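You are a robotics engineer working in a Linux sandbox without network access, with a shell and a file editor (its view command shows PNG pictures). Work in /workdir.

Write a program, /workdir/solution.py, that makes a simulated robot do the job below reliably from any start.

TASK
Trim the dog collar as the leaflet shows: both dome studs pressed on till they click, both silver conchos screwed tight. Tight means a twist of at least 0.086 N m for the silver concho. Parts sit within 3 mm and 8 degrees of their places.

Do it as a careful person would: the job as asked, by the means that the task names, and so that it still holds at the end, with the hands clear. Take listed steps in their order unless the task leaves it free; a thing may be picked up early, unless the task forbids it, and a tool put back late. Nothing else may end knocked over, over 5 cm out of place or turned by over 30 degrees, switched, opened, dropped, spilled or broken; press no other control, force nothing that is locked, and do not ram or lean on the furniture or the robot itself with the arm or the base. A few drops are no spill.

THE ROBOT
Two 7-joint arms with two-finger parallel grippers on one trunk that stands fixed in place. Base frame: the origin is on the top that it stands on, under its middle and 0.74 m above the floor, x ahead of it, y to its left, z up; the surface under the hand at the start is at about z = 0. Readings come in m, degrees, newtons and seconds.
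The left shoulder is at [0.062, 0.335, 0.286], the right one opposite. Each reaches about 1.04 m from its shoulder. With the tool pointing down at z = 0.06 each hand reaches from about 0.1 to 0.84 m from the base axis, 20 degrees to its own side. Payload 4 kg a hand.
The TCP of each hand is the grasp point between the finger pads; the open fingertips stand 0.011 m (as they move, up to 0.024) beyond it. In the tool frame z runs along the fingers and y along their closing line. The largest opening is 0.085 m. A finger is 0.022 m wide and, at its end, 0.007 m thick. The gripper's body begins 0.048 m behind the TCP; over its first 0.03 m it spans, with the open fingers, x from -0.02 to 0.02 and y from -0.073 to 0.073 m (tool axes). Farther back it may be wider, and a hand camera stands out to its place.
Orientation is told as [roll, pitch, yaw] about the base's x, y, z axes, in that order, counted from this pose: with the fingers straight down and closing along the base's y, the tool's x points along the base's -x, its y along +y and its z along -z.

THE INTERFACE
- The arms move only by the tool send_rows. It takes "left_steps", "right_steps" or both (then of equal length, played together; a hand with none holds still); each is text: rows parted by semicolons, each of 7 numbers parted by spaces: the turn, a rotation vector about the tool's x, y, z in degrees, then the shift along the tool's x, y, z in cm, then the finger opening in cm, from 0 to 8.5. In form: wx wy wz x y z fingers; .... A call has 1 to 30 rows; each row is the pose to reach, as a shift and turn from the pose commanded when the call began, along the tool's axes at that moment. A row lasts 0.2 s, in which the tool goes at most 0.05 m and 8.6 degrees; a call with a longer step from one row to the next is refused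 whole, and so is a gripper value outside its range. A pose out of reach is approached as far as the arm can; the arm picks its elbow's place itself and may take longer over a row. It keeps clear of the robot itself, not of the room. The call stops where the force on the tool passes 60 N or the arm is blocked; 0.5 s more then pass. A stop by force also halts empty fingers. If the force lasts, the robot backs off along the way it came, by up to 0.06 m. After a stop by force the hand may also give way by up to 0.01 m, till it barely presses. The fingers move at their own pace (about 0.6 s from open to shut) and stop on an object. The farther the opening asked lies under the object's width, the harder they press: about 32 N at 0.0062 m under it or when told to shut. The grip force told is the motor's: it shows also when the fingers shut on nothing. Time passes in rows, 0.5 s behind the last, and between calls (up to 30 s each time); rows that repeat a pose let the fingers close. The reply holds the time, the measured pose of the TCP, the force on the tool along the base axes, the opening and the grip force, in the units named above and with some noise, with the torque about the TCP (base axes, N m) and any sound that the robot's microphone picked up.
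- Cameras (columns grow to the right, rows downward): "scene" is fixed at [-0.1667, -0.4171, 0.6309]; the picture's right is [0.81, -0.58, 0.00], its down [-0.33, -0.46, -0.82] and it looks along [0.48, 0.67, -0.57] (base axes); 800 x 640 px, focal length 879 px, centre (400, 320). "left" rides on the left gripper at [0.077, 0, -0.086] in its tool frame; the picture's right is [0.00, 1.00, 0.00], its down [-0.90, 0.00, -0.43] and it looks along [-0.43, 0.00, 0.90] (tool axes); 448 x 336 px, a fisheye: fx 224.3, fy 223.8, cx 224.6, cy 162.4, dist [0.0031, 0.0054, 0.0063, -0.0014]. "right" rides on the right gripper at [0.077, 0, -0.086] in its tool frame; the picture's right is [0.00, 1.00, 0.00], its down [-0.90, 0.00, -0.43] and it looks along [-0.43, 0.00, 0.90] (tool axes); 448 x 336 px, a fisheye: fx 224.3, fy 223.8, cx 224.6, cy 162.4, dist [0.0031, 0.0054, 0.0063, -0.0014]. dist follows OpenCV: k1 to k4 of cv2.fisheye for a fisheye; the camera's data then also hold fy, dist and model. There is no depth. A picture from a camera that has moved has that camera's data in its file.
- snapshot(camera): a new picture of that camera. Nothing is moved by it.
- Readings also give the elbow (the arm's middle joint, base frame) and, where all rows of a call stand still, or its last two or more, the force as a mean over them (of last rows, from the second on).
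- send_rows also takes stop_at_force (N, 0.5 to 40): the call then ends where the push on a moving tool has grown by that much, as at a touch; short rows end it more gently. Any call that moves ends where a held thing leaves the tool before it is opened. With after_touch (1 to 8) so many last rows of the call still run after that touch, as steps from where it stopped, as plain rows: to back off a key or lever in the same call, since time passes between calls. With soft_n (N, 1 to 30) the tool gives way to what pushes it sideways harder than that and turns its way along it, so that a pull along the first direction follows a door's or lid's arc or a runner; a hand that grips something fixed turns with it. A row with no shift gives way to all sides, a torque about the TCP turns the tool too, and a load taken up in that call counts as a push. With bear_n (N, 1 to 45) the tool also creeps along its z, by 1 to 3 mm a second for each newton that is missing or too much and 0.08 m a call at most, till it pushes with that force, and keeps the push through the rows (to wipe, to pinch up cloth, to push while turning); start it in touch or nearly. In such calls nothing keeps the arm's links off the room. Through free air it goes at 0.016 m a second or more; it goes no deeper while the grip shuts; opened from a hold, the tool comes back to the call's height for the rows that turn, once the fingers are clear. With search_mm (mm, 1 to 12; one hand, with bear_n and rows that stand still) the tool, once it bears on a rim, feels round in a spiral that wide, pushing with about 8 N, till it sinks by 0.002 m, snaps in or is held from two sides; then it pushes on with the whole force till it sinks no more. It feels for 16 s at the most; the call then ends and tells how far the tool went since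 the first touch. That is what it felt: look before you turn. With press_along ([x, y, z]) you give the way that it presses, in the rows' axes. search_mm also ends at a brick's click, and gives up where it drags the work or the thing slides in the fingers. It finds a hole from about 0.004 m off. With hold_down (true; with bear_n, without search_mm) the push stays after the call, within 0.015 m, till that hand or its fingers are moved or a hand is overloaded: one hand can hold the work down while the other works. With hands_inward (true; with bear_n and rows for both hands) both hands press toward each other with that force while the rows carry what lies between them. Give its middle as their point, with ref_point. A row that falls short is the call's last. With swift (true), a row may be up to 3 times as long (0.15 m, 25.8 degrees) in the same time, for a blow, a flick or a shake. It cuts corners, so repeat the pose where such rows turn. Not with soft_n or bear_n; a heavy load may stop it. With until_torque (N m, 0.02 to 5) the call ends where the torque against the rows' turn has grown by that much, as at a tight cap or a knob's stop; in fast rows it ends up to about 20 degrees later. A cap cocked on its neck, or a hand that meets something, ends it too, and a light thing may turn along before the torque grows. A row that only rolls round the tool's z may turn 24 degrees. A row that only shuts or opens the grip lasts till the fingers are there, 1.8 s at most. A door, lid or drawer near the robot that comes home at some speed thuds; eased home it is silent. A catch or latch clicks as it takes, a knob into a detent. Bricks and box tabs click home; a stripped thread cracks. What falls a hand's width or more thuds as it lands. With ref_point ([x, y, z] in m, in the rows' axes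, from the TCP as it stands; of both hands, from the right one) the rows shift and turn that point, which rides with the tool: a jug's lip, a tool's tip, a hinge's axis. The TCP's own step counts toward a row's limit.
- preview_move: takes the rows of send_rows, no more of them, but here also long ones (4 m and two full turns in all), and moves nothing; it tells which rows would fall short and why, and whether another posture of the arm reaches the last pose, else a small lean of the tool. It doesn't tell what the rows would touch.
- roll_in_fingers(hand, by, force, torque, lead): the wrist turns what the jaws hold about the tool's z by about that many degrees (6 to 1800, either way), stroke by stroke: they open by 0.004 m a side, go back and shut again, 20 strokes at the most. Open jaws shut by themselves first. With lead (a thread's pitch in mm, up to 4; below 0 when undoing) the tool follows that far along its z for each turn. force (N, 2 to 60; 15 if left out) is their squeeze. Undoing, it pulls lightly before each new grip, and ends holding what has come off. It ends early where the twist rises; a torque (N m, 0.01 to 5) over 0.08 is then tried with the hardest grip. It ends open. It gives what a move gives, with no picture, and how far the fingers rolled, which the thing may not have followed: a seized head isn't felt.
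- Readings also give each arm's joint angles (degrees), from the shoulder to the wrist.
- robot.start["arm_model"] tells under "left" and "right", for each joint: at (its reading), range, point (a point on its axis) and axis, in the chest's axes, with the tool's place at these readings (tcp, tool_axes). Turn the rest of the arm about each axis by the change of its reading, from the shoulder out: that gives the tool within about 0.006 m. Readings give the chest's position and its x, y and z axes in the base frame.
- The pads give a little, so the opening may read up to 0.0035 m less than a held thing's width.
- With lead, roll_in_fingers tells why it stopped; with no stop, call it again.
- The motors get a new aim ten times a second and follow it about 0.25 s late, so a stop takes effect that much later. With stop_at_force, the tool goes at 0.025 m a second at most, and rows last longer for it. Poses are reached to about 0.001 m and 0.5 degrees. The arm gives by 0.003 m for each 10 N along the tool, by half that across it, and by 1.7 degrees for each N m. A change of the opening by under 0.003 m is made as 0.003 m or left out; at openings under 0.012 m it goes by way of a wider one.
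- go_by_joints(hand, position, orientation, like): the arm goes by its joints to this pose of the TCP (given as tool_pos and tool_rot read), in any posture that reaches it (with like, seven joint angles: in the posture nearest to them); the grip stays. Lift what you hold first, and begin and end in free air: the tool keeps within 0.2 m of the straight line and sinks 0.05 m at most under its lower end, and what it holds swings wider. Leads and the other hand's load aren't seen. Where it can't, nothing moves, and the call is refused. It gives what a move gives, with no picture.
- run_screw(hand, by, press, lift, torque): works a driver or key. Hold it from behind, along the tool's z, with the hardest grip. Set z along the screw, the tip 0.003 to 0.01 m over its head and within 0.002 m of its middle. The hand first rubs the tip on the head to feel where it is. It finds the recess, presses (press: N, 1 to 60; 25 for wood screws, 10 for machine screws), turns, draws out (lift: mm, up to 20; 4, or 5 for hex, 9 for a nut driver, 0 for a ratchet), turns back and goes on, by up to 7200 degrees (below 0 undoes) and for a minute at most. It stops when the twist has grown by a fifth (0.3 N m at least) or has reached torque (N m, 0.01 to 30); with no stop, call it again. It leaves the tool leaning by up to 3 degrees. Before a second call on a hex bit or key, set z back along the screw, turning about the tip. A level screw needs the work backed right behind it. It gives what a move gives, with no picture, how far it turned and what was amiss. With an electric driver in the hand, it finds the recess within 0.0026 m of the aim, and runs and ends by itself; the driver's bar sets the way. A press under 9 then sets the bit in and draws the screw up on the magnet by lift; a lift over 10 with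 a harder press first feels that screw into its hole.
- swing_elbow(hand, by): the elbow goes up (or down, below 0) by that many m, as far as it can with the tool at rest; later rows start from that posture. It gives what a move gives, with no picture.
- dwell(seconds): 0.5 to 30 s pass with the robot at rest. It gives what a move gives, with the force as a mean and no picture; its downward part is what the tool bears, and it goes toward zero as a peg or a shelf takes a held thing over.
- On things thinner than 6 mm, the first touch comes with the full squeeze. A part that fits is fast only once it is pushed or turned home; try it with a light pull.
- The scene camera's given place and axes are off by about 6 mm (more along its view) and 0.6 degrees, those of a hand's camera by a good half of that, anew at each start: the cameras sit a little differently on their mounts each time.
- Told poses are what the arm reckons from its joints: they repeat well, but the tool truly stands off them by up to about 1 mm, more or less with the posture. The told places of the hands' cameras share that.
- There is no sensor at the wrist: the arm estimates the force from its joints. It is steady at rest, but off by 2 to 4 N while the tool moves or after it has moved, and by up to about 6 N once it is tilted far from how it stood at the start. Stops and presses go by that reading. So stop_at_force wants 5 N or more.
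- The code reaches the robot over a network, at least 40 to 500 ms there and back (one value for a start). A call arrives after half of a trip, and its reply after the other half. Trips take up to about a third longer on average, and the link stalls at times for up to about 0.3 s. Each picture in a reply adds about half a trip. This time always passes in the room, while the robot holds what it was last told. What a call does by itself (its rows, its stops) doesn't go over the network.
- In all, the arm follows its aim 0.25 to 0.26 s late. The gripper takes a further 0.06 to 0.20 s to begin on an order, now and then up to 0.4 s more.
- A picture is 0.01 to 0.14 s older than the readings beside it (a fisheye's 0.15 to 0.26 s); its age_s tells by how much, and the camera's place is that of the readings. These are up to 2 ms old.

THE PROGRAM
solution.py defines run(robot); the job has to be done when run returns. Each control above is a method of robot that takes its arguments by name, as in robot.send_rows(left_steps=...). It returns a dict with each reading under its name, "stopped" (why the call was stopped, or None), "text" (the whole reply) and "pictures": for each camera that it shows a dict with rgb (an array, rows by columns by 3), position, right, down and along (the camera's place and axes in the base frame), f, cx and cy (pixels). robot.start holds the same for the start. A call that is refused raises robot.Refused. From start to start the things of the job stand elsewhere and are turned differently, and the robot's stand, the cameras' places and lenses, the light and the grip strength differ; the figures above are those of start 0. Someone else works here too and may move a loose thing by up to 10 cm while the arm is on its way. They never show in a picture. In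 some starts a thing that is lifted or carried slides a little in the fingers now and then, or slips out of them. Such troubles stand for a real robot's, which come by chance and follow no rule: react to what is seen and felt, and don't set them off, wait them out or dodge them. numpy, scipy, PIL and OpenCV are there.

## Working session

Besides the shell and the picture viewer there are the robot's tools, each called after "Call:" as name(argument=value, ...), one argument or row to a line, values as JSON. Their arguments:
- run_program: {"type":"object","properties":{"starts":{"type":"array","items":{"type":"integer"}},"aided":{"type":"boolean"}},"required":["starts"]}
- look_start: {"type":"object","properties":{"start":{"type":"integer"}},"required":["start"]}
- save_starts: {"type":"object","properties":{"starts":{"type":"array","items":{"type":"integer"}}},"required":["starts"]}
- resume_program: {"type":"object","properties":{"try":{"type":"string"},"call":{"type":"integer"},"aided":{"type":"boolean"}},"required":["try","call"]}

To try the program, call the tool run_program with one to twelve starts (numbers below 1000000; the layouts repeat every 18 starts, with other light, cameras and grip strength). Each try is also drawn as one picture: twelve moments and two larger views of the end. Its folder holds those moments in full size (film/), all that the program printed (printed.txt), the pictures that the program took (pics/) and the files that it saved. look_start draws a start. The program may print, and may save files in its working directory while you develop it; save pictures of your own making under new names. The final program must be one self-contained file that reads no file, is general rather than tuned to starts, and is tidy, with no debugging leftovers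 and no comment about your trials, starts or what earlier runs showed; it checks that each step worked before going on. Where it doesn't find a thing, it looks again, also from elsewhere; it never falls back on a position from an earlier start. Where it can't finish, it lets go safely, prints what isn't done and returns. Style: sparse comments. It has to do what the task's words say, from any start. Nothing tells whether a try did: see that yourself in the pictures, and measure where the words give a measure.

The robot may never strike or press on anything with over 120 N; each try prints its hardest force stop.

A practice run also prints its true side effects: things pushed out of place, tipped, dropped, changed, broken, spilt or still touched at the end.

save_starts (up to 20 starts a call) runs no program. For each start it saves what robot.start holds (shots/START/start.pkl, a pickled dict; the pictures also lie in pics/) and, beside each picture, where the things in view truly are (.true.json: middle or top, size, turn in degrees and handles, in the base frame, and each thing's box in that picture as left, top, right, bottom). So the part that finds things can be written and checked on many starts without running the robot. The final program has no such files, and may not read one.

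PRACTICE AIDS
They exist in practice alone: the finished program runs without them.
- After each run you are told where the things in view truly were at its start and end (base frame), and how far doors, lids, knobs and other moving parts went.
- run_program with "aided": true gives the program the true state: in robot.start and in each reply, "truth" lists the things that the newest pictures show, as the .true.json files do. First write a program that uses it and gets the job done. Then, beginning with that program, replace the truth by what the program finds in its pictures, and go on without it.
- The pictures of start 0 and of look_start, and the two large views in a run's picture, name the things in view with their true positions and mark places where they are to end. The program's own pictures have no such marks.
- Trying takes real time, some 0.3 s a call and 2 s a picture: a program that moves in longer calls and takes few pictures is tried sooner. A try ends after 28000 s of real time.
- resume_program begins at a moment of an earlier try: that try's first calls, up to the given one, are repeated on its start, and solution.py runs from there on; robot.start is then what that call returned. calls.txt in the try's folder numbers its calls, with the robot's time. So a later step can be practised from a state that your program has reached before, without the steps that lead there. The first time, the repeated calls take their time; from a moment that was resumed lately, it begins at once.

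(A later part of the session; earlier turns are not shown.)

```bash
cd /workdir && ls && wc -l src/*.py && cat build.sh test.sh && cat src/a_motion.py
```

```text
build.sh
dev
pics
runs
shots
solution.py
src
src_bak1
start0
test.sh
  185 src/a_motion.py
  443 src/b_vision.py
  335 src/c_bench.py
  380 src/d_job.py
   41 src/dbg.py
   33 src/t_collect.py
   78 src/t_drop.py
   23 src/t_fault.py
   41 src/t_slip.py
   23 src/t_x.py
 1582 total
#!/bin/bash
cd /workdir
if [ "$1" = final ]; then cat src/a_motion.py src/b_vision.py src/c_bench.py src/d_job.py | grep -v '#D$' > solution.py
else cat src/a_motion.py src/b_vision.py src/c_bench.py src/d_job.py src/dbg.py > solution.py; fi
python3 -c "import ast;ast.parse(open('solution.py').read())" && (python3 -m pyflakes solution.py 2>/dev/null; true)
#!/bin/bash
cd /workdir; cat src/a_motion.py src/b_vision.py src/c_bench.py src/d_job.py src/dbg.py dev/model.py src/${1:-t_x}.py > solution.py; python3 -c "import ast;ast.parse(open('solution.py').read())"
"""Trim the dog collar: brass plate, two dome studs, two rosettes, two conchos."""
from dataclasses import dataclass
from itertools import product

import cv2
import numpy as np
from scipy.optimize import least_squares
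from scipy.spatial.transform import Rotation

MM = 1e-3
UP = np.array([0.0, 0.0, 1.0])
CAMERA_IN_TOOL = np.array([0.077, 0.0, -0.086])
WRIST = 0.31
STIFFNESS = 1800.0


class Trouble(Exception):
    """A step did not work."""


def heading(deg):
    return np.array([np.cos(np.radians(deg)), np.sin(np.radians(deg)), 0.0])


def wrap(deg):
    return (deg + 180.0) % 360.0 - 180.0


def at(xy, z):
    return np.array([xy[0], xy[1], z], float)


def tool_axes(yaw, lean=0.0, roll=0.0):
    """A positive lean points the fingers toward the camera's side."""
    turn = Rotation.from_euler("xyz", [roll, lean, yaw], degrees=True)
    return turn.as_matrix() * [-1.0, 1.0, -1.0]


def finger_reach(width):
    """How far the fingertips stand beyond the TCP at this opening."""
    return 0.011 + 0.05715 * (np.sqrt(1 - (width / 0.1143 - 0.094) ** 2) - 0.759)


class Arm:
    """One arm; keeps an estimate of the pose last commanded."""

    def __init__(self, robot, side):
        self.robot, self.side = robot, side
        start = robot.start
        model = start["arm_model"][side]
        chest = np.array(start["chest axes"]).T
        self.shoulder = chest @ model["point"][1] + start["chest position"]
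        self.sense = -np.sign(np.dot(model["axis"][6], model["tool_axes"][2]))
        self.mount, self.offset = np.zeros(6), np.zeros(3)
        self.heard = []
        self.read(start)
        self.aim, self.aim_axes = self.pos, self.axes
        self.opening = min(self.width, 0.085)

    def read(self, reply):
        get = lambda key: reply[f"{self.side}_{key}"]
        roll, self.lean, self.yaw = get("tool_rot")
        self.pos, self.axes = get("tool_pos") + self.offset, tool_axes(self.yaw, self.lean, roll)
        self.force, self.torque = np.array(get("force")), np.array(get("torque"))
        self.width, self.grip = get("gripper_width"), get("grip_force")
        self.joints = np.array(get("joint angles"))
        self.stopped = reply["stopped"]
        self.heard += [line for line in reply["text"].split("\n") if line.startswith("heard")]

    def azimuth(self, point):
        d = np.asarray(point)[:2] - self.shoulder[:2]
        return np.degrees(np.arctan2(d[1], d[0]))

    def wrist_turn(self, pos, yaw, lean=0.0):
        """The wrist's turn from the middle of its range, with the elbow up."""
        return wrap(180.0 + yaw - self.azimuth(pos - WRIST * tool_axes(yaw, lean)[:, 2]))

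    def swing(self, pos, yaw, lean):
        """About how far the wrist has to turn for a pose."""
        return self.wrist_turn(pos, yaw, lean) - self.sense * self.joints[6]

    def play(self, poses, **options):
        """Send (position, axes, opening) poses as one call."""
        rows = []
        for pos, axes, opening in poses:
            turn = Rotation.from_matrix(self.aim_axes.T @ axes).as_rotvec(degrees=True)
            shift = self.aim_axes.T @ (pos - self.aim) * 100
            rows.append(" ".join(f"{v:.4f}" for v in (*turn, *shift, opening * 100)))
        self.read(self.robot.send_rows(**{self.side + "_steps": "; ".join(rows)}, **options))
        self.aim, self.aim_axes, self.opening = poses[-1]
        if self.stopped:
            self.aim, self.aim_axes = self.pos, self.axes

    def trust_reading(self, gain):
        """In free air the arm stands where it was told to, but for some scatter."""
        turn = Rotation.from_matrix(self.axes @ self.aim_axes.T).as_rotvec()
        if np.linalg.norm(self.pos - self.aim) > 3 * MM or np.linalg.norm(turn) > 0.03:
            gain = 1.0
        self.aim = self.aim + gain * (self.pos - self.aim)
        self.aim_axes = Rotation.from_rotvec(gain * turn).as_matrix() @ self.aim_axes

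    def go(self, pos, yaw=None, lean=None, opening=None, step=0.03, gain=0.5):
        """Straight move through free air, turning the way round that the wrist allows."""
        pos = np.asarray(pos, float)
        lean0, yaw0 = Rotation.from_matrix(self.aim_axes * [-1, 1, -1]).as_euler("xyz", True)[1:]
        yaw, lean = yaw0 if yaw is None else yaw, lean0 if lean is None else lean
        opening = self.opening if opening is None else opening
        swing = self.swing(pos, yaw, lean)
        turn = swing + wrap(yaw - yaw0 - swing)
        origin = self.aim
        count = int(max(np.linalg.norm(pos - origin) / step, np.hypot(turn, lean - lean0) / 7.5)) + 1
        path = [(origin + f * (pos - origin), tool_axes(yaw0 + f * turn, lean0 + f * (lean - lean0)), opening)
                for f in np.arange(1, count + 1) / count]
        path.append(path[-1])
        for part in np.array_split(np.arange(len(path)), (len(path) + 21) // 22):
            self.play([path[i] for i in part])
            if self.stopped:
                break
        self.trust_reading(gain)
        if self.stopped or np.linalg.norm(self.pos - pos) > 6 * MM:
            raise Trouble(f"the {self.side} arm fell short ({self.stopped or 'out of reach'})")

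    def settle(self, pos, yaw, lean, within=0.3 * MM):
        """Come down on a point until the reading agrees; the joints stick and slip by chance."""
        self.go(pos + 4 * MM * UP, yaw, lean)
        axes, side, bias = tool_axes(yaw, lean), np.zeros(3), np.zeros(3)
        for attempt in range(10):
            self.play([(pos - bias + f * (4 * MM * UP + side), axes, self.opening) for f in (1, 1, 0.6, 0.3, 0, 0)])
            if self.stopped:
                raise Trouble(self.stopped)
            miss = at(self.pos - pos, 0.0)
            if np.linalg.norm(miss) < within * (1 + attempt / 10):
                break
            side = -1.5 * MM * miss / np.linalg.norm(miss)
            bias += 0.2 * miss
        self.aim = self.pos

    def lower(self, depth, step=1.5 * MM):
        origin = self.aim
        levels = np.linspace(0, depth, min(int(abs(depth) / step) + 2, 28))[1:]
        self.play([(origin - z * UP, self.aim_axes, self.opening) for z in (*levels, depth)])
        if self.stopped:
            raise Trouble(self.stopped)

    def tips(self):
        """Height of the lowest corner of the fingertips."""
        return self.pos[2] - finger_reach(self.width) * -self.axes[2, 2] - 0.011 * abs(self.axes[2, 0])

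    def feel(self, height, above, beyond):
        """Touch a surface with the fingertips and tell how far over the expected height it lies."""
        self.go(at(self.aim, self.pos[2] - self.tips() + height + above))
        self.lower(above + beyond)
        return self.tips() - height

    def shift_heights(self, by, views):
        self.offset = self.offset + by * UP
        self.pos, self.aim = self.pos + by * UP, self.aim + by * UP
        for view in views:
            view.told_place = view.told_place + by * UP

    def bear(self, force):
        self.play([(self.aim, self.aim_axes, self.opening)] * 8, bear_n=force,
                  press_along=[float(v) for v in -self.aim_axes[2]])
        self.aim = self.pos - force / STIFFNESS * UP

    def rise(self, height):
        if height > self.pos[2] + MM:
            self.lower(self.aim[2] - height, step=6 * MM)
            self.trust_reading(0.5)

    def fingers(self, opening):
        self.play([(self.aim, self.aim_axes, opening)] * 2)

    def look(self):
        picture = self.robot.snapshot(camera=self.side)["pictures"][self.side]
        return View(picture, self)

    def park(self):
        """Fold the arm away, high above the bench."""
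        self.go(self.pos + 0.12 * UP, self.yaw - 60 * self.sense * np.sign(self.joints[6]), step=0.04)
        place = [0.52, float(self.shoulder[1]), 0.72]
        self.read(self.robot.go_by_joints(hand=self.side, position=place, orientation=[0, 60, 180]))
        self.aim, self.aim_axes = self.pos, self.axes
```

```bash
cd /workdir && cat src/c_bench.py
```

```text
LOOK_HEIGHT = 0.092
ORDER = [(PLATE, 0.0), (STUD, BRASS_POST), (STUD, -BRASS_POST), (ROSETTE, STEEL_POST),
         (ROSETTE, -STEEL_POST), (CONCHO, STEEL_POST), (CONCHO, -STEEL_POST)]


class Bench:
    """What lies where, as the working hand's camera sees it, and where that hand can go."""

    def __init__(self, arm, idle):
        self.arm, self.idle = arm, idle
        self.collar = self.board = None
        self.views, self.fitted, self.loose, self.decoys = [], [], [], []
        self.seen_last, self.back_edge, self.in_doubt = {}, 0.0, None

    def room(self, pos, yaw, lean=0.0):
        """By how much a pose stays within the arm's reach and clear of the robot and the leaflet."""
        arm, axes = self.arm, tool_axes(yaw, lean)
        wrist, camera = pos - WRIST * axes[:, 2], pos + axes @ CAMERA_IN_TOOL
        span = np.linalg.norm(wrist - arm.shoulder)
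        to_leaflet = lambda point: self.back_edge + 0.5 * (point[2] - 0.1) - point[0]
        return min(span - 0.265, 0.712 - span, (168 - abs(arm.wrist_turn(pos, yaw, lean))) * MM,
                   distance(pos, self.idle.shoulder) - 0.132, distance(camera, self.idle.shoulder) - 0.105,
                   np.hypot(*pos[:2]) - 0.12, np.hypot(*camera[:2]) - 0.12,
                   to_leaflet(camera) - 0.025, to_leaflet(wrist) - 0.06)

    def least_lean(self, place, yaw, wanted=0.0):
        """The lean nearest to the wanted one at which the hand reaches place(yaw, lean), or None."""
        leans = sorted(np.arange(-30.0, 37.0, 2.0), key=lambda lean: abs(lean - wanted))
        return next((lean for lean in leans if self.room(place(yaw, lean), yaw, lean) > 0), None)

    def travel(self, pos, yaw, lean=0.0, opening=None):
        """Rise, then move; a wide turn is made at the end that is farther from the leaflet."""
        arm = self.arm
        arm.rise(pos[2])
        if abs(arm.swing(pos, yaw, lean)) > 110:
            if pos[0] > arm.pos[0]:
                arm.go(arm.aim, yaw)
            else:
                arm.go(pos, lean=lean)
        arm.go(pos, yaw, lean, opening)

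    def look_down_on(self, point, yaw, opening):
        """A picture from straight over a point, or as nearly so as the hand's lean allows."""
        def place(yaw, lean):
            offset, sight = tool_axes(yaw, lean) @ CAMERA_IN_TOOL, tool_axes(yaw, max(lean, 0.0))[:, 2]
            return point - offset + sight / sight[2] * (LOOK_HEIGHT + offset[2] - point[2])

        for yaw in (yaw, yaw - 20, -90.0, -115.0, -60.0, -140.0, -20.0):
            lean = self.least_lean(place, yaw)
            if lean is not None:
                self.travel(place(yaw, lean), yaw, lean, opening)
                return self.arm.look()
        raise Trouble("that place is out of reach")

    def on_collar(self, x, z=0.0):
        return placed([x * MM, 0.0, z * MM], self.collar)

    def along_collar(self):
        """The yaw that lays the hand along the collar, camera to the left."""
        return self.collar[3] % 180 - 180

    def collar_outlines(self, also=()):
        outlines = dict(BARE_COLLAR)
        for kind, x in (*self.fitted, *also):
            for post in (-BRASS_POST, BRASS_POST) if kind is PLATE else (x,):
                outlines.pop(("post", post), None)
            if kind in (PLATE, ROSETTE):
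                outlines[kind.name, x] = (kind.solid + [x * MM, 0, kind.seat * MM], kind.tint)
        return outlines

    def relief(self, grid, without=None):
        """Heights of everything known to stand on the bench."""
        on_collar = [corners for corners, _ in BARE_COLLAR.values()] + [BUCKLE]
        on_collar += [kind.solid + [x * MM, 0, kind.seat * MM] for kind, x in self.fitted]
        return heights(grid, [placed(corners, self.collar) for corners in on_collar if without is not self.collar]
                       + [placed(corners, self.board) for corners in BOARD_SOLIDS]
                       + [part.corners() for part in self.loose if part is not without])

    def free_spot(self, views, near, yaw, lean=0.0, latest=None):
        """The nearest bare stretch of bench with room for a part and the fingers."""
        grid = floor_grid(near, (0.3, 0.3), 0.0, 2 * MM)
        bare = merged(views, grid)["bench"] * (self.relief(grid) == 0)
        if latest:
            layers = latest.plan(grid)
            bare *= 1 - layers["seen"] + layers["grey"]
        cells = grid[match({"bare": bare}, grid, [("bare", -44, 44, 34, 1.0)], yaw) > 0.96]
        for cell in cells[np.argsort(distance(cells, near))]:
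            if 0.09 < cell[0] < self.back_edge - 0.08 and cell[1] > self.board[1] - 0.14 and all(
                    self.room(cell + 0.025 * UP, yaw, each) > 0.015 for each in (0.0, lean)):
                return cell
        return None

    def elbow_room(self, collar):
        """By how much the hand could work upright at the outer posts of a collar lying so."""
        posts = placed([[x * MM, 0.0, 0.034] for x in (-STEEL_POST, STEEL_POST)], collar)
        board = placed([[-0.22, 0, 0], [0.22, 0, 0]], self.board)
        return min(*(self.room(post, self.along_collar()) for post in posts),
                   distance(posts, *board).min() - 0.061, self.back_edge - 0.13 - posts[:, 0].max())

    def better_place(self):
        """A short, free, straight shift that brings the collar well within reach, or None."""
        pixel, marks = 2 * MM, np.arange(-208, 210, 8.0)
        grid = floor_grid(self.collar, (0.45, 0.55), 0.0, pixel)
        spine = placed(marks[:, None] * [MM, 0, 0], self.collar)
        layers = merged(self.views, grid)
        blocked = cv2.blur(layers["seen"] - layers["bench"], (5, 5)) > 0.6
        blocked &= distance(grid, spine[0], spine[-1]) > 0.034
        blocked |= self.relief(grid, self.collar) > 0
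        blocked |= (distance(grid, self.idle.shoulder) < 0.06) | (distance(grid, self.arm.shoulder) < 0.06)
        space = cv2.distanceTransform(np.uint8(~blocked), cv2.DIST_L2, 5) * pixel

        def clearance(shift):
            cells = np.round((spine + shift[..., None, :] - grid[0, 0]) / pixel).astype(int)
            return (space[cells[..., 0], cells[..., 1]] - np.where(marks < -120, 0.023, 0.016)).min(-1)

        shifts = floor_grid((0, 0), (0.15, 0.27), 0.0, 5 * MM).reshape(-1, 3)
        shifts = shifts[clearance(shifts) > 5 * MM]
        margins = np.array([self.elbow_room(self.collar + np.r_[shift, 0]) for shift in shifts])
        merits = np.minimum(np.minimum(margins, clearance(shifts) - 5 * MM), 0.02) - 0.05 * distance(shifts, UP)
        for k in np.argsort(-merits):
            on_the_way = clearance(np.linspace(0, 1, 30)[:, None] * shifts[k])
            if margins[k] > MM and on_the_way.min() > min(on_the_way[0], 5 * MM) - pixel:
                note("shift", shifts[k], margins[k], on_the_way.min())  #D
                return shifts[k]
        return None

    def survey(self):
        """Find the collar and the board from high up, trying further places if need be."""
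        arm, views = self.arm, []
        arm.robot.tag = "survey"  #D
        for x, y in ((0.27, 0.0), (0.29, 0.24), (0.34, 0.12), (0.20, 0.10), (0.30, -0.12)):
            arm.rise(0.15)
            arm.go([x, y, 0.21], -20.0, 0.0, 0.085, step=0.04)
            views.append(arm.look())
            if len(views) < 2:
                continue
            seen_collar, collar = find_bar(views, COLLAR_STENCIL, STRAP_TOP)
            seen_board, board = find_bar(views, BOARD_STENCIL, BOARD_TOP)
            note("survey", seen_collar, collar, seen_board, board)  #D
            if seen_collar > 0.25 and seen_board > 0.3:
                self.collar, self.board = collar, board
                self.back_edge = max(self.back_edge, board[0] + 0.08)
                return views
        raise Trouble("the collar or the board is nowhere to be seen")

    def feel_bench(self, views):
        """Touch the bench to learn how far off the told height is."""
        arm = self.arm
        spot = self.free_spot(views, 0.5 * (self.collar + self.board), -90.0)
        if spot is None:
            raise Trouble("there is no bare spot on the bench")
        arm.go(at(spot, LOOK_HEIGHT), -90.0, 0.0, 0.022)
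        error = arm.feel(0.0, 0.006, 0.005)
        arm.rise(LOOK_HEIGHT)
        note("bench", spot, error * 1e3)  #D
        if abs(error) > 3.5 * MM:
            raise Trouble("the bench is not where it should be")
        arm.shift_heights(-error, views)

    def close_views(self):
        middle = at(0.6 * self.collar + 0.4 * self.board, 0.0)
        middle[0] = min(middle[0], self.back_edge - 0.11)
        middle[1] = min(middle[1], self.arm.shoulder[1] + 0.52)
        self.arm.robot.tag = "cal"  #D
        views = []
        for shift, yaw, z in ((0.09, -45, 0.12), (0.09, -130, 0.095), (0.0, -195, 0.12), (0.0, -90, 0.095),
                              (-0.08, -150, 0.13), (-0.08, -215, 0.095), (-0.08, -60, 0.13), (0.0, -10, 0.095)):
            pos = middle + [0.0, shift, z]
            if self.room(pos, yaw) > 0:
                self.arm.go(pos, yaw, 0.0, 0.06)
                views.append(self.arm.look())
        return views

    def tell_ends_apart(self, views):
        turned_round = np.r_[self.on_collar(26.0), self.collar[3] + 180]
        fits = [[fit_collar(view, self.collar_outlines(), pose, 4 * MM) for view in views]
                for pose in (self.collar, turned_round)]
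        note("ends", [round(float(np.mean([f.quality() for f in fs])), 2) for fs in fits])  #D
        best = max(fits, key=lambda group: np.mean([fit.quality() for fit in group]))
        self.collar = np.median([fit.pose for fit in best], axis=0) * [1, 1, 0, 1]

    def look_round(self):
        """Find everything anew; the first time, this also calibrates the hand and its camera."""
        arm = self.arm
        high = self.survey()
        if not arm.offset.any():
            self.feel_bench(high)
        close = self.close_views()
        if len(close) < 4:
            raise Trouble("the collar is out of reach")
        self.tell_ends_apart(close)
        mount, (self.collar, self.board), error = calibrate(
            high + close, [(self.collar_outlines(), self.collar), (BOARD, self.board)], arm.mount)
        strays = [fit_strap(view, self.collar).pose - self.collar for view in close]
        strays += [Fit(view, BOARD, self.board).refine((12, 2), [0.02, 0.02, 0, 2]).pose - self.board for view in high]
        note("mount", mount[:3], np.degrees(mount[3:]) / 1e3, error, self.collar, self.board, np.abs(strays).max(0))  #D
        if error > 0.35 or sum(np.hypot(*stray[:2]) > 4 * MM for stray in strays) > 1:
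            raise Trouble("the pictures do not agree")
        arm.mount, self.views = mount, high + close
        self.fitted = [(kind, x) for kind, x in self.fitted if kind in (STUD, CONCHO) or self.shows(kind, x)]
        self.list_parts()

    def shows(self, kind, x):
        grid = floor_grid(self.on_collar(x), (0.012 + kind.width * MM / 4,) * 2, (kind.seat + kind.height) * MM, MM)
        note("shows", kind.name, merged(self.views, grid)[kind.colour].mean())  #D
        return merged(self.views, grid)[kind.colour].mean() > 0.03

    def list_parts(self):
        """Parts on their pegs first; those still missing are sought all over the bench."""
        self.loose = []
        for x in BOARD_PLACES:
            place = placed([x, 0, PEDESTAL_TOP * MM], self.board)
            grids = {kind: floor_grid(place, (0.055, 0.055), place[2] + kind.face * MM, MM) for kind in KINDS}
            scores = {kind: scan(merged(self.views, grid), grid, part_stencil(kind), [self.board[3]],
                                 distance(grid, place) < 6 * MM)[0] for kind, grid in grids.items()}
            kind = max(scores, key=scores.get)
            note("place", x, kind.name, np.round(list(scores.values()), 2).tolist())  #D
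            if scores[kind] > 0.3:
                self.add(kind, np.r_[place, self.board[3]]).on_peg = kind is not self.in_doubt
        for kind in KINDS:
            wanted = [item for item in ORDER if item[0] is kind and item not in self.fitted]
            for _ in range(len(wanted) - sum(part.kind is kind for part in self.loose)):
                self.seek(kind)

    def seek(self, kind):
        """List the likeliest place of a part; where its colour tells nothing, the one where it was lost."""
        taken = [part.pose for part in self.loose if part.kind is kind] + [p for k, p in self.decoys if k is kind]
        taken += [self.on_collar(x) for k, x in self.fitted if k is kind]
        alike = [(self.on_collar(-205), self.on_collar(-145), 0.023)] * kind.domed
        alike += [(self.on_collar(-30), self.on_collar(30), 0.017)] * (kind is STUD)
        best, near = (0.0, None), self.seen_last.get(kind, self.board)
        for foot in (2.0, 12.0):
            grid = floor_grid((0.3, self.board[1] + 0.08), (0.26, 0.36), (foot + kind.face) * MM, 1.5 * MM)
            weight = (grid[..., 0] < self.back_edge) * (grid[..., 1] > self.board[1] - 0.24) * (1 - distance(grid, near))
            for a, b, radius in [(pose, None, kind.width * MM) for pose in taken] + alike:
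                weight *= distance(grid, a, b) > radius
            yaws = range(-180, 0, 10) if kind is PLATE else [-90]
            found = scan(merged(self.views, grid, 2), grid, part_stencil(kind), yaws, weight)
            best = max(best, found, key=lambda pair: pair[0])
        note("seek", kind.name, *best)  #D
        places = [best[1]] * int(best[0] > 0.12) + [near]
        places += [np.r_[self.on_collar(x), self.collar[3]] for x in (0, BRASS_POST, -BRASS_POST) if kind is STUD]
        for pose in places:
            if all(distance(pose, other) > kind.width * MM for other in taken):
                return self.add(kind, pose)
        return None

    def add(self, kind, pose):
        """List a part; a plate keeps the way round that it last had."""
        part = Part(kind, np.array(pose, float))
        if kind is PLATE and abs(wrap(pose[3] - self.seen_last.get(kind, self.board)[3])) > 90:
            part.pose[3] += 180
        part.pose[2] = np.median(self.ground(part))
        self.loose.append(part)
        return part

    def ground(self, part):
        """The heights of what lies under a part."""
        if distance(placed(BOARD_PLACES[:, None] * [1, 0, 0], self.board), part.pose).min() < 3 * MM:
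            return np.array([PEDESTAL_TOP * MM])
        grid = floor_grid(part.pose, (0.04, 0.04), 0.0, MM)
        return self.relief(grid, part)[heights(grid, [part.corners()]) > 0]

    def is_fitted(self, kind, pose):
        return any(k is kind and distance(pose, self.on_collar(x)) < 6 * MM for k, x in self.fitted)

    def study(self, part):
        """See from several sides how a stray part lies."""
        kind, radius = part.kind, 0.018
        self.arm.robot.tag = "study " + kind.name  #D
        views = [self.look_down_on(part.pose[:3], -90.0, 0.05)]
        grid = floor_grid(part.pose, (0.08, 0.08), part.pose[2] + kind.face * MM, MM)
        yaws = part.pose[3] + np.arange(-20, 21) if kind is PLATE else [part.pose[3]]
        score, pose = scan(views[0].plan(grid), grid, part_stencil(kind), yaws, distance(grid, part.pose) < 0.016)
        if score > 0.4:
            part.pose, radius = np.r_[at(pose, part.pose[2]), pose[3]], 0.01
        place = lambda yaw, lean: at(part.pose[:3] - 0.03 * heading(yaw), 0.058)
        stands = [(yaw, self.least_lean(place, yaw)) for yaw in range(-160, 41, 25)]
        stands = [(yaw, lean) for yaw, lean in stands if lean is not None and abs(lean) < 15]
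        for yaw, lean in stands[:1] + stands[1:-1][len(stands) // 2 - 1:][:1] + stands[1:][-1:]:
            self.arm.go(place(yaw, lean), yaw, lean)
            views.append(self.arm.look())
        fit, found = find_lie(views, kind, part.pose, radius)
        note("study", kind.name, len(views), score, fit, found.pose, found.tilt, found.way, tr(kind.name, found.pose))  #D
        if fit < (0.36 if kind is STUD else 0.24) or self.is_fitted(kind, found.pose):
            self.decoys.append((kind, part.pose))
            raise Trouble(f"the {kind.name} is not where it seemed to be")
        part.pose, part.tilt, part.way = found.pose, found.tilt, found.way
        self.loose = [other for other in self.loose if other is part or distance(other.pose, part.pose) > 0.008]
        ground = self.ground(part)
        nearest = ground[np.argmin(abs(ground - part.pose[2]))]
        if np.ptp(ground) < MM and part.tilt < (35 if kind.domed else 12) or (
                part.tilt == 0 and abs(nearest - part.pose[2]) < 2 * MM):
            part.pose[2], part.tilt = nearest, 0.0
        elif part.tilt == 0:
            part.tilt = 1.0
        self.seen_last[kind] = part.pose

    def examine(self, part, yaw, opening):
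        """Measure an upright part from straight above."""
        kind = part.kind
        self.arm.robot.tag = "look " + kind.name  #D
        view = self.look_down_on(part.pose[:3], yaw, opening)
        pose = measure_part(view, kind, part.pose, (8 if part.on_peg else 2) * MM)
        if pose is not None and distance(pose, part.pose) < (4 if part.on_peg else 2) * MM:
            part.pose = self.seen_last[kind] = pose
        elif part.on_peg:
            raise Trouble(f"the {kind.name} is not on its peg")

    def check_unmoved(self, view, x):
        fit = fit_strap(view, self.collar)
        note("unmoved", fit.quality(), fit.pose - self.collar)  #D
        if fit.quality() < 0.5 or distance(placed([x * MM, 0, 0], fit.pose), self.on_collar(x)) > 3 * MM:
            raise Trouble("the collar has been moved")

    def look_at_place(self, kind, x):
        """Measure the collar from over a place; True if such a part lies there."""
        self.arm.robot.tag = "place " + kind.name  #D
        view = self.look_down_on(self.on_collar(x), self.along_collar(), 0.06)
        pose = measure_part(view, kind, np.r_[self.on_collar(x, kind.seat), self.collar[3]], 0.006)
        if pose is not None and abs(wrap(pose[3] - self.collar[3])) > 4:
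            pose = None
        outlines = self.collar_outlines([] if pose is None else [(kind, x)])
        fit = fit_collar(view, outlines, self.collar)
        near = [name for name in outlines if name == "strap" or abs(name[1] - x) < 55]
        overall, fit.pose[2] = fit.quality(), 0.0
        fit.refine((3, 0), [3 * MM, 3 * MM, 0.0, 1.0], near)
        note("aim", x, overall, {k: round(float(v), 2) for k, v in fit.support.items()}, fit.pose - self.collar)  #D
        beneath = [share for name, share in fit.support.items() if name[0] != "post"]
        if overall < 0.5 or len(fit.found) < 2 or min(beneath, default=0) < 0.5:
            raise Trouble("the collar is not as it was")
        self.collar = fit.pose
        return pose is not None and distance(pose, self.on_collar(x)) < 2.5 * MM
```

```bash
cd /workdir && cat src/d_job.py
```

```text
TIGHT = 0.086
THREAD, PITCH = 2050.0, 0.8 * MM
BEAR_DOWN = 4.5 * MM
FIRM_GRIP, LIGHT_GRIP, LOOSE_GRIP = 0.0175, 0.0195, 0.033


@dataclass
class Grip:
    """Where the hand takes a part; righting is the change of lean that would then stand it up."""
    place: np.ndarray
    yaw: float
    lean: float
    width: float
    righting: float
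    grounded: bool


@dataclass
class Hold:
    """A part in the fingers: the middle of its foot and its corners in the tool's axes, its yaw from the tool's."""
    kind: Kind
    grip: Grip
    foot: np.ndarray
    corners: np.ndarray
    twist: float


class Job:
    def __init__(self, robot):
        self.arm, self.idle = Arm(robot, "right"), Arm(robot, "left")
        self.bench = Bench(self.arm, self.idle)
        self.hold, self.offered, self.turned = None, set(), {STEEL_POST: 0.0, -STEEL_POST: 0.0}
        self.missed_grips, self.dice = 0, np.random.default_rng(0)

    def choose(self, kind, x):
        """The loose part that lies on the same side as its place."""
        parts = [part for part in self.bench.loose if part.kind is kind]
        if not parts:
            self.bench.decoys.clear()
            raise Trouble(f"no {kind.name} is to be seen")
        side = np.sign(self.bench.on_collar(x)[1] - self.bench.collar[1])
        return max(parts, key=lambda part: side * part.pose[1])

    def ways_to_grip(self, part):
        """Cost, yaw and width of each way; a plate may also be taken by its ends."""
        bench, kind = self.bench, part.kind
        if kind is PLATE:
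            best = part.pose[3] + bench.along_collar() - bench.collar[3]
            return [(0.0, best, 22.0), (0.5, best + 180, 22.0), (4.0, best + 90, 72.0), (4.0, best - 90, 72.0)]
        best = part.way + 180 if kind.domed and part.tilt % 180 > 10 else bench.board[3]
        return [(abs(turn) / 90, best + turn, kind.width) for turn in range(-165, 181, 15)]

    def plan_grip(self, part):
        """The grip at which both fingers get well down beside a part; after a miss, some other good one."""
        bench, kind, axis = self.bench, part.kind, part.turn()[:, 2]
        grid = floor_grid(part.pose, (0.06, 0.06), 0.0, 0.5 * MM)
        relief, wall = bench.relief(grid, part), part.locate(kind.wall / 2 * MM * UP)
        grid, relief, plans = grid[relief > 0], relief[relief > 0], []
        shifts = (0,) if part.on_peg else (0, 6, -6, 12, -12) if kind is PLATE else (0, 4, -4, 7, -7)
        for cost, yaw, width in self.ways_to_grip(part):
            slant = abs(axis @ heading(yaw + 90))
            righting = np.degrees(np.arctan2(1e-6 - axis @ heading(yaw), axis[2])) * kind.domed
            wanted_lean = -np.clip(righting - 75, 0, 30)
            low_side = wall[2] - slant * width / 2 * MM
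            wanted = low_side - 5 * MM if part.tilt else part.pose[2] + kind.tips * MM
            for shift in shifts if slant < 0.3 or not kind.domed else ():
                middle = wall + (shift - 0.15 * wanted_lean) * MM * heading(yaw)
                along, across = (abs((grid - middle) @ heading(yaw + a)) / MM - half for a, half in ((0, 12), (90, width / 2)))
                floor = relief[(along < 0) & (across > 0) & (across < 14.5)].max(initial=0.0)
                tips = max(wanted, floor)
                place = lambda yaw, lean: (at(middle, max(tips, floor + 0.011 * abs(np.sin(np.radians(lean)))))
                                           - finger_reach(width * MM) * tool_axes(yaw, lean)[:, 2])
                lean = bench.least_lean(place, yaw, wanted_lean)
                if lean is not None and tips < low_side + (kind.wall / 2 - 1) * MM:
                    grip = Grip(place(yaw, lean), wrap(yaw), lean, width, righting, floor > low_side - 2.5 * MM)
                    flaws = (tips - wanted) / MM + 8 * slant + 0.15 * abs(shift) + 0.1 * abs(lean - wanted_lean)
                    plans.append((cost + flaws + 5 * (righting < -45) + self.dice.normal(0, self.missed_grips), grip))
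        if not plans:
            raise Trouble(f"the {kind.name} cannot be gripped where it lies")
        return min(plans, key=lambda plan: plan[0])[1]

    def pick(self, part):
        arm, bench, kind = self.arm, self.bench, part.kind
        if not part.tilt:
            bench.examine(part, self.plan_grip(part).yaw, (kind.width + 13) * MM)
        grip = self.plan_grip(part)
        bench.travel(at(grip.place, LOOK_HEIGHT), grip.yaw, grip.lean, (grip.width + 13) * MM)
        arm.go(at(grip.place, 0.066))
        arm.robot.tag = "hover " + kind.name  #D
        solids = {"part": (part.corners() - part.pose[:3], kind.tint)}
        check = Fit(arm.look(), solids, np.r_[part.pose[:3], 0.0]).refine((6, 2, 0), [10 * MM, 10 * MM, 0.0, 0.0])
        note("hover", grip.yaw, grip.lean, grip.width, grip.righting, grip.grounded, check.quality(), (check.pose - part.pose)[:2])  #D
        if check.quality() < 0.45 or distance(check.pose, part.pose) > (3 if part.on_peg else 6) * MM:
            raise Trouble(f"the {kind.name} has been moved")
        arm.settle(grip.place + 4 * MM * UP, grip.yaw, grip.lean, 0.4 * MM)
        arm.fingers(min((grip.width + 7) * MM, arm.opening) if grip.width > 60 else arm.opening)
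        arm.lower(arm.pos[2] - grip.place[2] + 2.5 * MM * grip.grounded)
        arm.fingers((grip.width + 5) * MM)
        held = (np.vstack([part.pose[:3], part.corners()]) - arm.pos) @ arm.axes
        arm.fingers(0.0)
        note("grip", held[0], arm.width, arm.grip, arm.pos - grip.place)  #D
        if abs(arm.width - grip.width * MM) > 2 * MM:
            self.missed_grips += 1
            raise Trouble(f"the {kind.name} is not in the fingers")
        self.hold = Hold(kind, grip, held[0] * [1, 0, 1], held[1:], part.pose[3] - grip.yaw)
        self.missed_grips = 0
        bench.loose.remove(part)
        arm.lower(-0.005 - 2.5 * MM * grip.grounded)

    def foot(self):
        return self.arm.pos + self.arm.axes @ self.hold.foot

    def lowest(self):
        return min(self.arm.tips(), self.arm.pos[2] + (self.hold.corners @ self.arm.axes[2]).min())

    def carry(self, point, yaw):
        """Bring the held part over a point, just clear of what stands on the way."""
        arm, hold = self.arm, self.hold
        goal = point - tool_axes(yaw, hold.grip.lean) @ hold.foot
        grid = floor_grid((arm.pos + goal) / 2, abs(arm.pos - goal)[:2] / 2 + 0.06, 0.0, 2 * MM)
        highest = max(self.bench.relief(grid)[distance(grid, self.foot(), point) < 0.055].max(), 0.02)
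        height = arm.pos[2] + highest + 4 * MM - self.lowest()
        self.bench.travel(at(goal, max(height, arm.pos[2])), yaw, hold.grip.lean)

    def let_go(self, margin=6.0):
        width, self.hold = self.hold.grip.width, None
        self.arm.fingers((width + margin) * MM)
        self.arm.lower(-0.012)
        self.arm.rise(LOOK_HEIGHT)

    def set_down(self):
        """Lay the held part on the bare bench, as nearly upright as the hand can lean."""
        arm, bench, hold = self.arm, self.bench, self.hold
        arm.rise(arm.pos[2] + 0.025 - self.lowest())
        arm.robot.tag = "spot"  #D
        view = arm.look()
        view.hide(arm.pos + hold.corners @ arm.axes.T)
        upright = np.clip(hold.grip.lean + hold.grip.righting * (hold.grip.righting > 10), -10, 55)
        yaws = (-65.0, -90.0, -45.0) if hold.kind.domed else (arm.yaw, wrap(-90.0 - hold.twist))
        for lean, yaw in product((upright, 0.8 * upright, 0.0), yaws):
            spot = bench.free_spot(bench.views, self.foot(), yaw + hold.twist * (hold.kind is PLATE), lean, view)
            if spot is not None:
                self.carry(spot, yaw)
                arm.go(at(spot - tool_axes(yaw, lean) @ hold.foot, arm.pos[2]), yaw, lean)
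                break
        floor = bench.relief(floor_grid(self.foot(), (0.025, 0.025), 0.0, MM)).max()
        arm.lower(self.lowest() - floor - 3 * MM, step=4 * MM)
        arm.lower(self.lowest() - floor - MM)
        note("set down", spot, yaw, lean, self.foot(), arm.tips(), self.lowest())  #D
        bench.seen_last[hold.kind] = np.r_[self.foot(), arm.yaw + hold.twist]
        self.let_go(8.0)
        return bench.add(hold.kind, bench.seen_last[hold.kind])

    def take(self, kind, x):
        """Get a part upright into the fingers; False if it turns out to sit on its screw already."""
        part = self.choose(kind, x)
        for _ in range(5):
            if not part.on_peg:
                self.bench.study(part)
            if kind is CONCHO and part.tilt < 30 and distance(part.pose, self.bench.on_collar(x)) < 2.5 * MM:
                return False
            self.offered.add((kind, x))
            self.pick(part)
            if not part.tilt and self.hold.grip.width == kind.width:
                return True
            part = self.set_down()
        raise Trouble(f"the {kind.name} does not stay upright")

    def bring_over(self, x):
        """Carry the part over its post and see that neither has shifted; gives the hand's yaw."""
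        arm, bench, hold = self.arm, self.bench, self.hold
        yaw = bench.along_collar()
        if hold.kind is PLATE and bench.room(bench.on_collar(x, 35), bench.collar[3] - hold.twist, hold.grip.lean) > 0:
            yaw = wrap(bench.collar[3] - hold.twist)
        self.carry(bench.on_collar(x), yaw)
        arm.robot.tag = "over " + hold.kind.name  #D
        view, pose = arm.look(), np.r_[self.foot(), arm.yaw]
        held = fit_part(view, hold.kind, pose)
        slid = (arm.axes.T @ (held.pose - pose)[:3])[0]
        view.hide(placed(hold.kind.solid, held.pose))
        note("over", held.quality(), slid * 1e3, tr(hold.kind.name, pose, arm))  #D
        bench.check_unmoved(view, x)
        if abs(slid) > 3 * MM:
            raise Trouble(f"the {hold.kind.name} has slid in the fingers")
        return yaw

    def find_post(self, x, yaw):
        """Lower the part onto its post, trying round about while it meets the post's top."""
        arm, hold, kind = self.arm, self.hold, self.hold.kind
        goal = self.bench.on_collar(x, kind.post_top + 2.5) - tool_axes(yaw, hold.grip.lean) @ hold.foot
        rings = [(0.0, 0)] + [(1.2, a) for a in (0, 180, 90, 270)] + [(2.1, a) for a in (0, 180, 55, 235, 125, 305)]
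        for radius, angle in rings:
            arm.settle(goal + radius * MM * heading(yaw + angle), yaw, hold.grip.lean)
            miss = arm.axes.T @ (arm.pos - goal)  #D
            arm.lower(self.foot()[2] - (kind.post_top - 3.3) * MM, step=MM)
            depth = kind.post_top - self.foot()[2] / MM
            note("probe", kind.name, miss[:2], "depth", depth, arm.force / 1e3, arm.heard)  #D
            if depth > 1.8 or kind is CONCHO:
                return
            arm.lower(-0.007)
            if depth < -1.5:
                break
        raise Trouble(f"the {kind.name} does not go onto its post")

    def put_on(self, x):
        arm, kind = self.arm, self.hold.kind
        yaw = self.bring_over(x)
        self.turned[x] = 0.0
        self.find_post(x, yaw)
        if kind in (PLATE, ROSETTE):
            floor = STRAP_TOP * MM * (kind is PLATE)
            arm.lower(max(0.0, min(arm.tips() - floor, self.foot()[2] - kind.seat * MM) - MM))
        self.bench.seen_last[kind] = np.r_[self.foot(), arm.yaw + self.hold.twist]
        self.let_go()

    def press_until_click(self):
        arm = self.arm
        arm.heard.clear()
        for force in (20, 32, 45):
            arm.bear(force)
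            note("bear", force, arm.pos, arm.force / 1e3, arm.heard)  #D
            if any("snap" in line or "click" in line for line in arm.heard):
                return True
        return False

    def feel_top(self, kind, x):
        """How far a part stands proud of its seat, as the fingertips feel it."""
        self.bench.travel(at(self.bench.on_collar(x), LOOK_HEIGHT), self.bench.along_collar(), 0.0, 0.013 * (kind is ROSETTE))
        return self.arm.feel((kind.seat + kind.height) * MM, 0.011, 0.003)

    def press_home(self, kind, x):
        """Press on a part with the fingertips and feel that it lies on its seat."""
        arm = self.arm
        proud, clicked = self.feel_top(kind, x), False
        note("home", kind.name, proud * 1e3)  #D
        if kind is STUD and -2 * MM < proud < 3.5 * MM:
            clicked = self.press_until_click()
            arm.rise(arm.pos[2] + 0.01)
            proud = arm.feel((kind.seat + kind.height) * MM, 0.008, 0.003)
            note("home", kind.name, proud * 1e3)  #D
        arm.rise(LOOK_HEIGHT)
        if not -2 * MM < proud < (0.9 if kind is STUD and not clicked else 1.5) * MM:
            self.offered.discard((kind, x))
            raise Trouble(f"the {kind.name} does not lie on its seat")

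    def stroke(self, place, yaw, turn, squeeze):
        """Turn the concho, bearing down so that the collar stays put; gives the rise of the twist."""
        arm, down = self.arm, place - BEAR_DOWN * UP
        arc = lambda a, b: [tool_axes(c) for c in np.linspace(a, b, int(abs(a - b) / 22) + 2)]
        arm.play([(place, axes, LOOSE_GRIP) for axes in arc(yaw + wrap(arm.yaw - yaw), yaw) + [tool_axes(yaw)]]
                 + [(pos, tool_axes(yaw), squeeze) for pos in (place, place, down, down)])
        if arm.stopped or abs(arm.width - CONCHO.width * MM) > 2.5 * MM:
            raise Trouble("the concho is not in the fingers")
        before = arm.torque[2]
        arm.play([(down, axes, squeeze) for axes in arc(yaw, yaw - turn)[1:]], until_torque=0.45)
        rise = arm.torque[2] - before
        note("stroke", f"{rise:.2f} {wrap(yaw - arm.yaw):.0f} g{arm.grip:.0f} F{arm.force[2]:.0f}", tr("concho", place), tr("collar", place)[-12:], arm.heard[-1:])  #D
        arm.fingers(LOOSE_GRIP)
        return rise

    def screw_tight(self, x):
        """Run the concho down its thread, then turn on till the pads slip at well over the twist asked."""
        arm, bench = self.arm, self.bench
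        place = bench.on_collar(x, CONCHO.seat + 1.4) + finger_reach(CONCHO.width * MM) * UP
        middle = arm.azimuth(place) - 180
        yaws = [a for a in np.arange(middle + 60, middle - 100, -5) if bench.room(place, a) > 0]
        if len(yaws) < 12:
            raise Trouble("the concho is out of reach")
        yaw, span = yaws[0], min(yaws[0] - yaws[-1], 120)
        bench.travel(at(place, LOOK_HEIGHT), yaw, 0.0, 0.036)
        arm.settle(place + 0.012 * UP, yaw, 0.0, 0.5 * MM)
        arm.lower(arm.pos[2] - place[2], step=3 * MM)
        while self.turned[x] < THREAD - 10:
            self.stroke(place, yaw, min(span, THREAD - self.turned[x]), LIGHT_GRIP)
            self.turned[x] += max(wrap(yaw - arm.yaw), 5)
        twists, tight = [], False
        while not tight and len(twists) < 20:
            turn, start = 30 + 6 * (len(twists) % 5), yaw - (span - 54) * (len(twists) % 2)
            twists.append(self.stroke(place, start, turn, FIRM_GRIP if len(twists) < 10 else 0.0))
            tight = len(twists) >= 5 and np.mean(twists[-5:]) > 1.45 * TIGHT
        proud = self.feel_top(CONCHO, x)
        note("screwed", np.round(twists, 2).tolist(), proud * 1e3)  #D
        arm.rise(LOOK_HEIGHT)
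        if not tight or abs(proud) > 1.5 * MM:
            self.turned[x] = max(THREAD - 360 * (proud + 0.5 * MM) / PITCH, 0.0)
            raise Trouble("the concho is not tight")

    def bring_within_reach(self):
        """Slide the collar over the bench if the hand could not work on it where it lies."""
        arm, bench = self.arm, self.bench
        if bench.elbow_room(bench.collar) > 0:
            return
        shift, yaw = bench.better_place(), bench.along_collar()
        if shift is None:
            raise Trouble("there is no room to work on the collar")
        for x in (0, -100, 105, 135, -157, 165, 190):
            place = bench.on_collar(x, 0.8) + finger_reach(0.032) * UP
            grid = floor_grid(place, (0.04, 0.04), 0.0, MM)
            beside = bench.relief(grid, bench.collar)[distance(grid, place) < 0.036].max()
            if beside == 0 and min(bench.room(place + f * shift, yaw) for f in (0, 0.3, 0.6, 1)) > 0.005:
                break
        else:
            raise Trouble("the collar is out of reach")
        bench.travel(at(place, LOOK_HEIGHT), yaw, 0.0, 0.043)
        bench.check_unmoved(arm.look(), x)
        arm.go(place + 0.012 * UP)
        arm.lower(arm.pos[2] - place[2], step=3 * MM)
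        arm.fingers(0.0)
        if abs(arm.width - 0.032) > 3 * MM:
            raise Trouble("the collar is not in the fingers")
        arm.go(at(arm.pos + shift, place[2] + 0.5 * MM), step=0.012)
        arm.fingers(0.043)
        bench.collar = bench.collar + np.r_[at(arm.pos - place, 0.0), 0.0]
        note("slid", bench.collar, bench.elbow_room(bench.collar), tr("collar", bench.collar))  #D
        arm.rise(LOOK_HEIGHT)

    def fit(self, kind, x):
        bench = self.bench
        if not (bench.look_at_place(kind, x) and (kind, x) in self.offered) and self.take(kind, x):
            self.put_on(x)
            if not bench.look_at_place(kind, x) and kind is not STUD:
                raise Trouble(f"the {kind.name} is not on its place")
        if kind is CONCHO:
            self.screw_tight(x)
        else:
            self.press_home(kind, x)
        bench.fitted.append((kind, x))
        note("FITTED", kind.name, x, tr(kind.name, bench.on_collar(x)))  #D
        bench.loose = [part for part in bench.loose if part.on_peg or distance(part.pose, bench.on_collar(x)) > 0.02]

    def free_the_hand(self):
        """Put down what is still held, but leave a concho on its screw, and lift the hand."""
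        arm, hold = self.arm, self.hold
        if hold:
            self.bench.seen_last[hold.kind] = np.r_[self.foot(), arm.yaw + hold.twist]
            on_screw = hold.kind is CONCHO and min(
                np.linalg.norm(self.foot() - self.bench.on_collar(x, 12.0)) for x in self.turned) < 3 * MM
            if arm.width > (hold.grip.width - 4) * MM and not on_screw:
                self.set_down()
                return
        self.hold = None
        for opening in (arm.opening, min(arm.width + 8 * MM, 0.085)):
            arm.play([(arm.pos + 0.7 * MM * UP, arm.aim_axes, opening)] * 2)
        arm.rise(LOOK_HEIGHT)

    def undone(self):
        return [item for item in ORDER if item not in self.bench.fitted]

    def work(self):
        self.idle.park()
        setbacks, lost = 0, True
        while self.undone() and setbacks < 12:
            try:
                if lost:
                    self.free_the_hand()
                    self.bench.look_round()
                    self.bring_within_reach()
                self.fit(*self.undone()[0])
                setbacks, lost = 0, False
            except (Trouble, self.arm.robot.Refused) as trouble:
                print("Looking again:", trouble)
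                note("TROUBLE", trouble)  #D
                setbacks, lost = setbacks + 1, True
                self.bench.in_doubt = self.undone()[0][0] if self.bench.views else None
                if setbacks > 4: break  #D
        self.free_the_hand()
        self.arm.rise(0.2)


def run(robot):
    robot = Spy(robot); ROBOT.append(robot)  #D
    job = Job(robot)
    try:
        job.work()
    except (Trouble, robot.Refused) as trouble:
        print("Stopped:", trouble)
    finally:  #D
        dump()  #D
    left = [kind.name for kind, _ in job.undone()]
    print("Not done: " + ", ".join(left) if left else "The collar is trimmed.")
```

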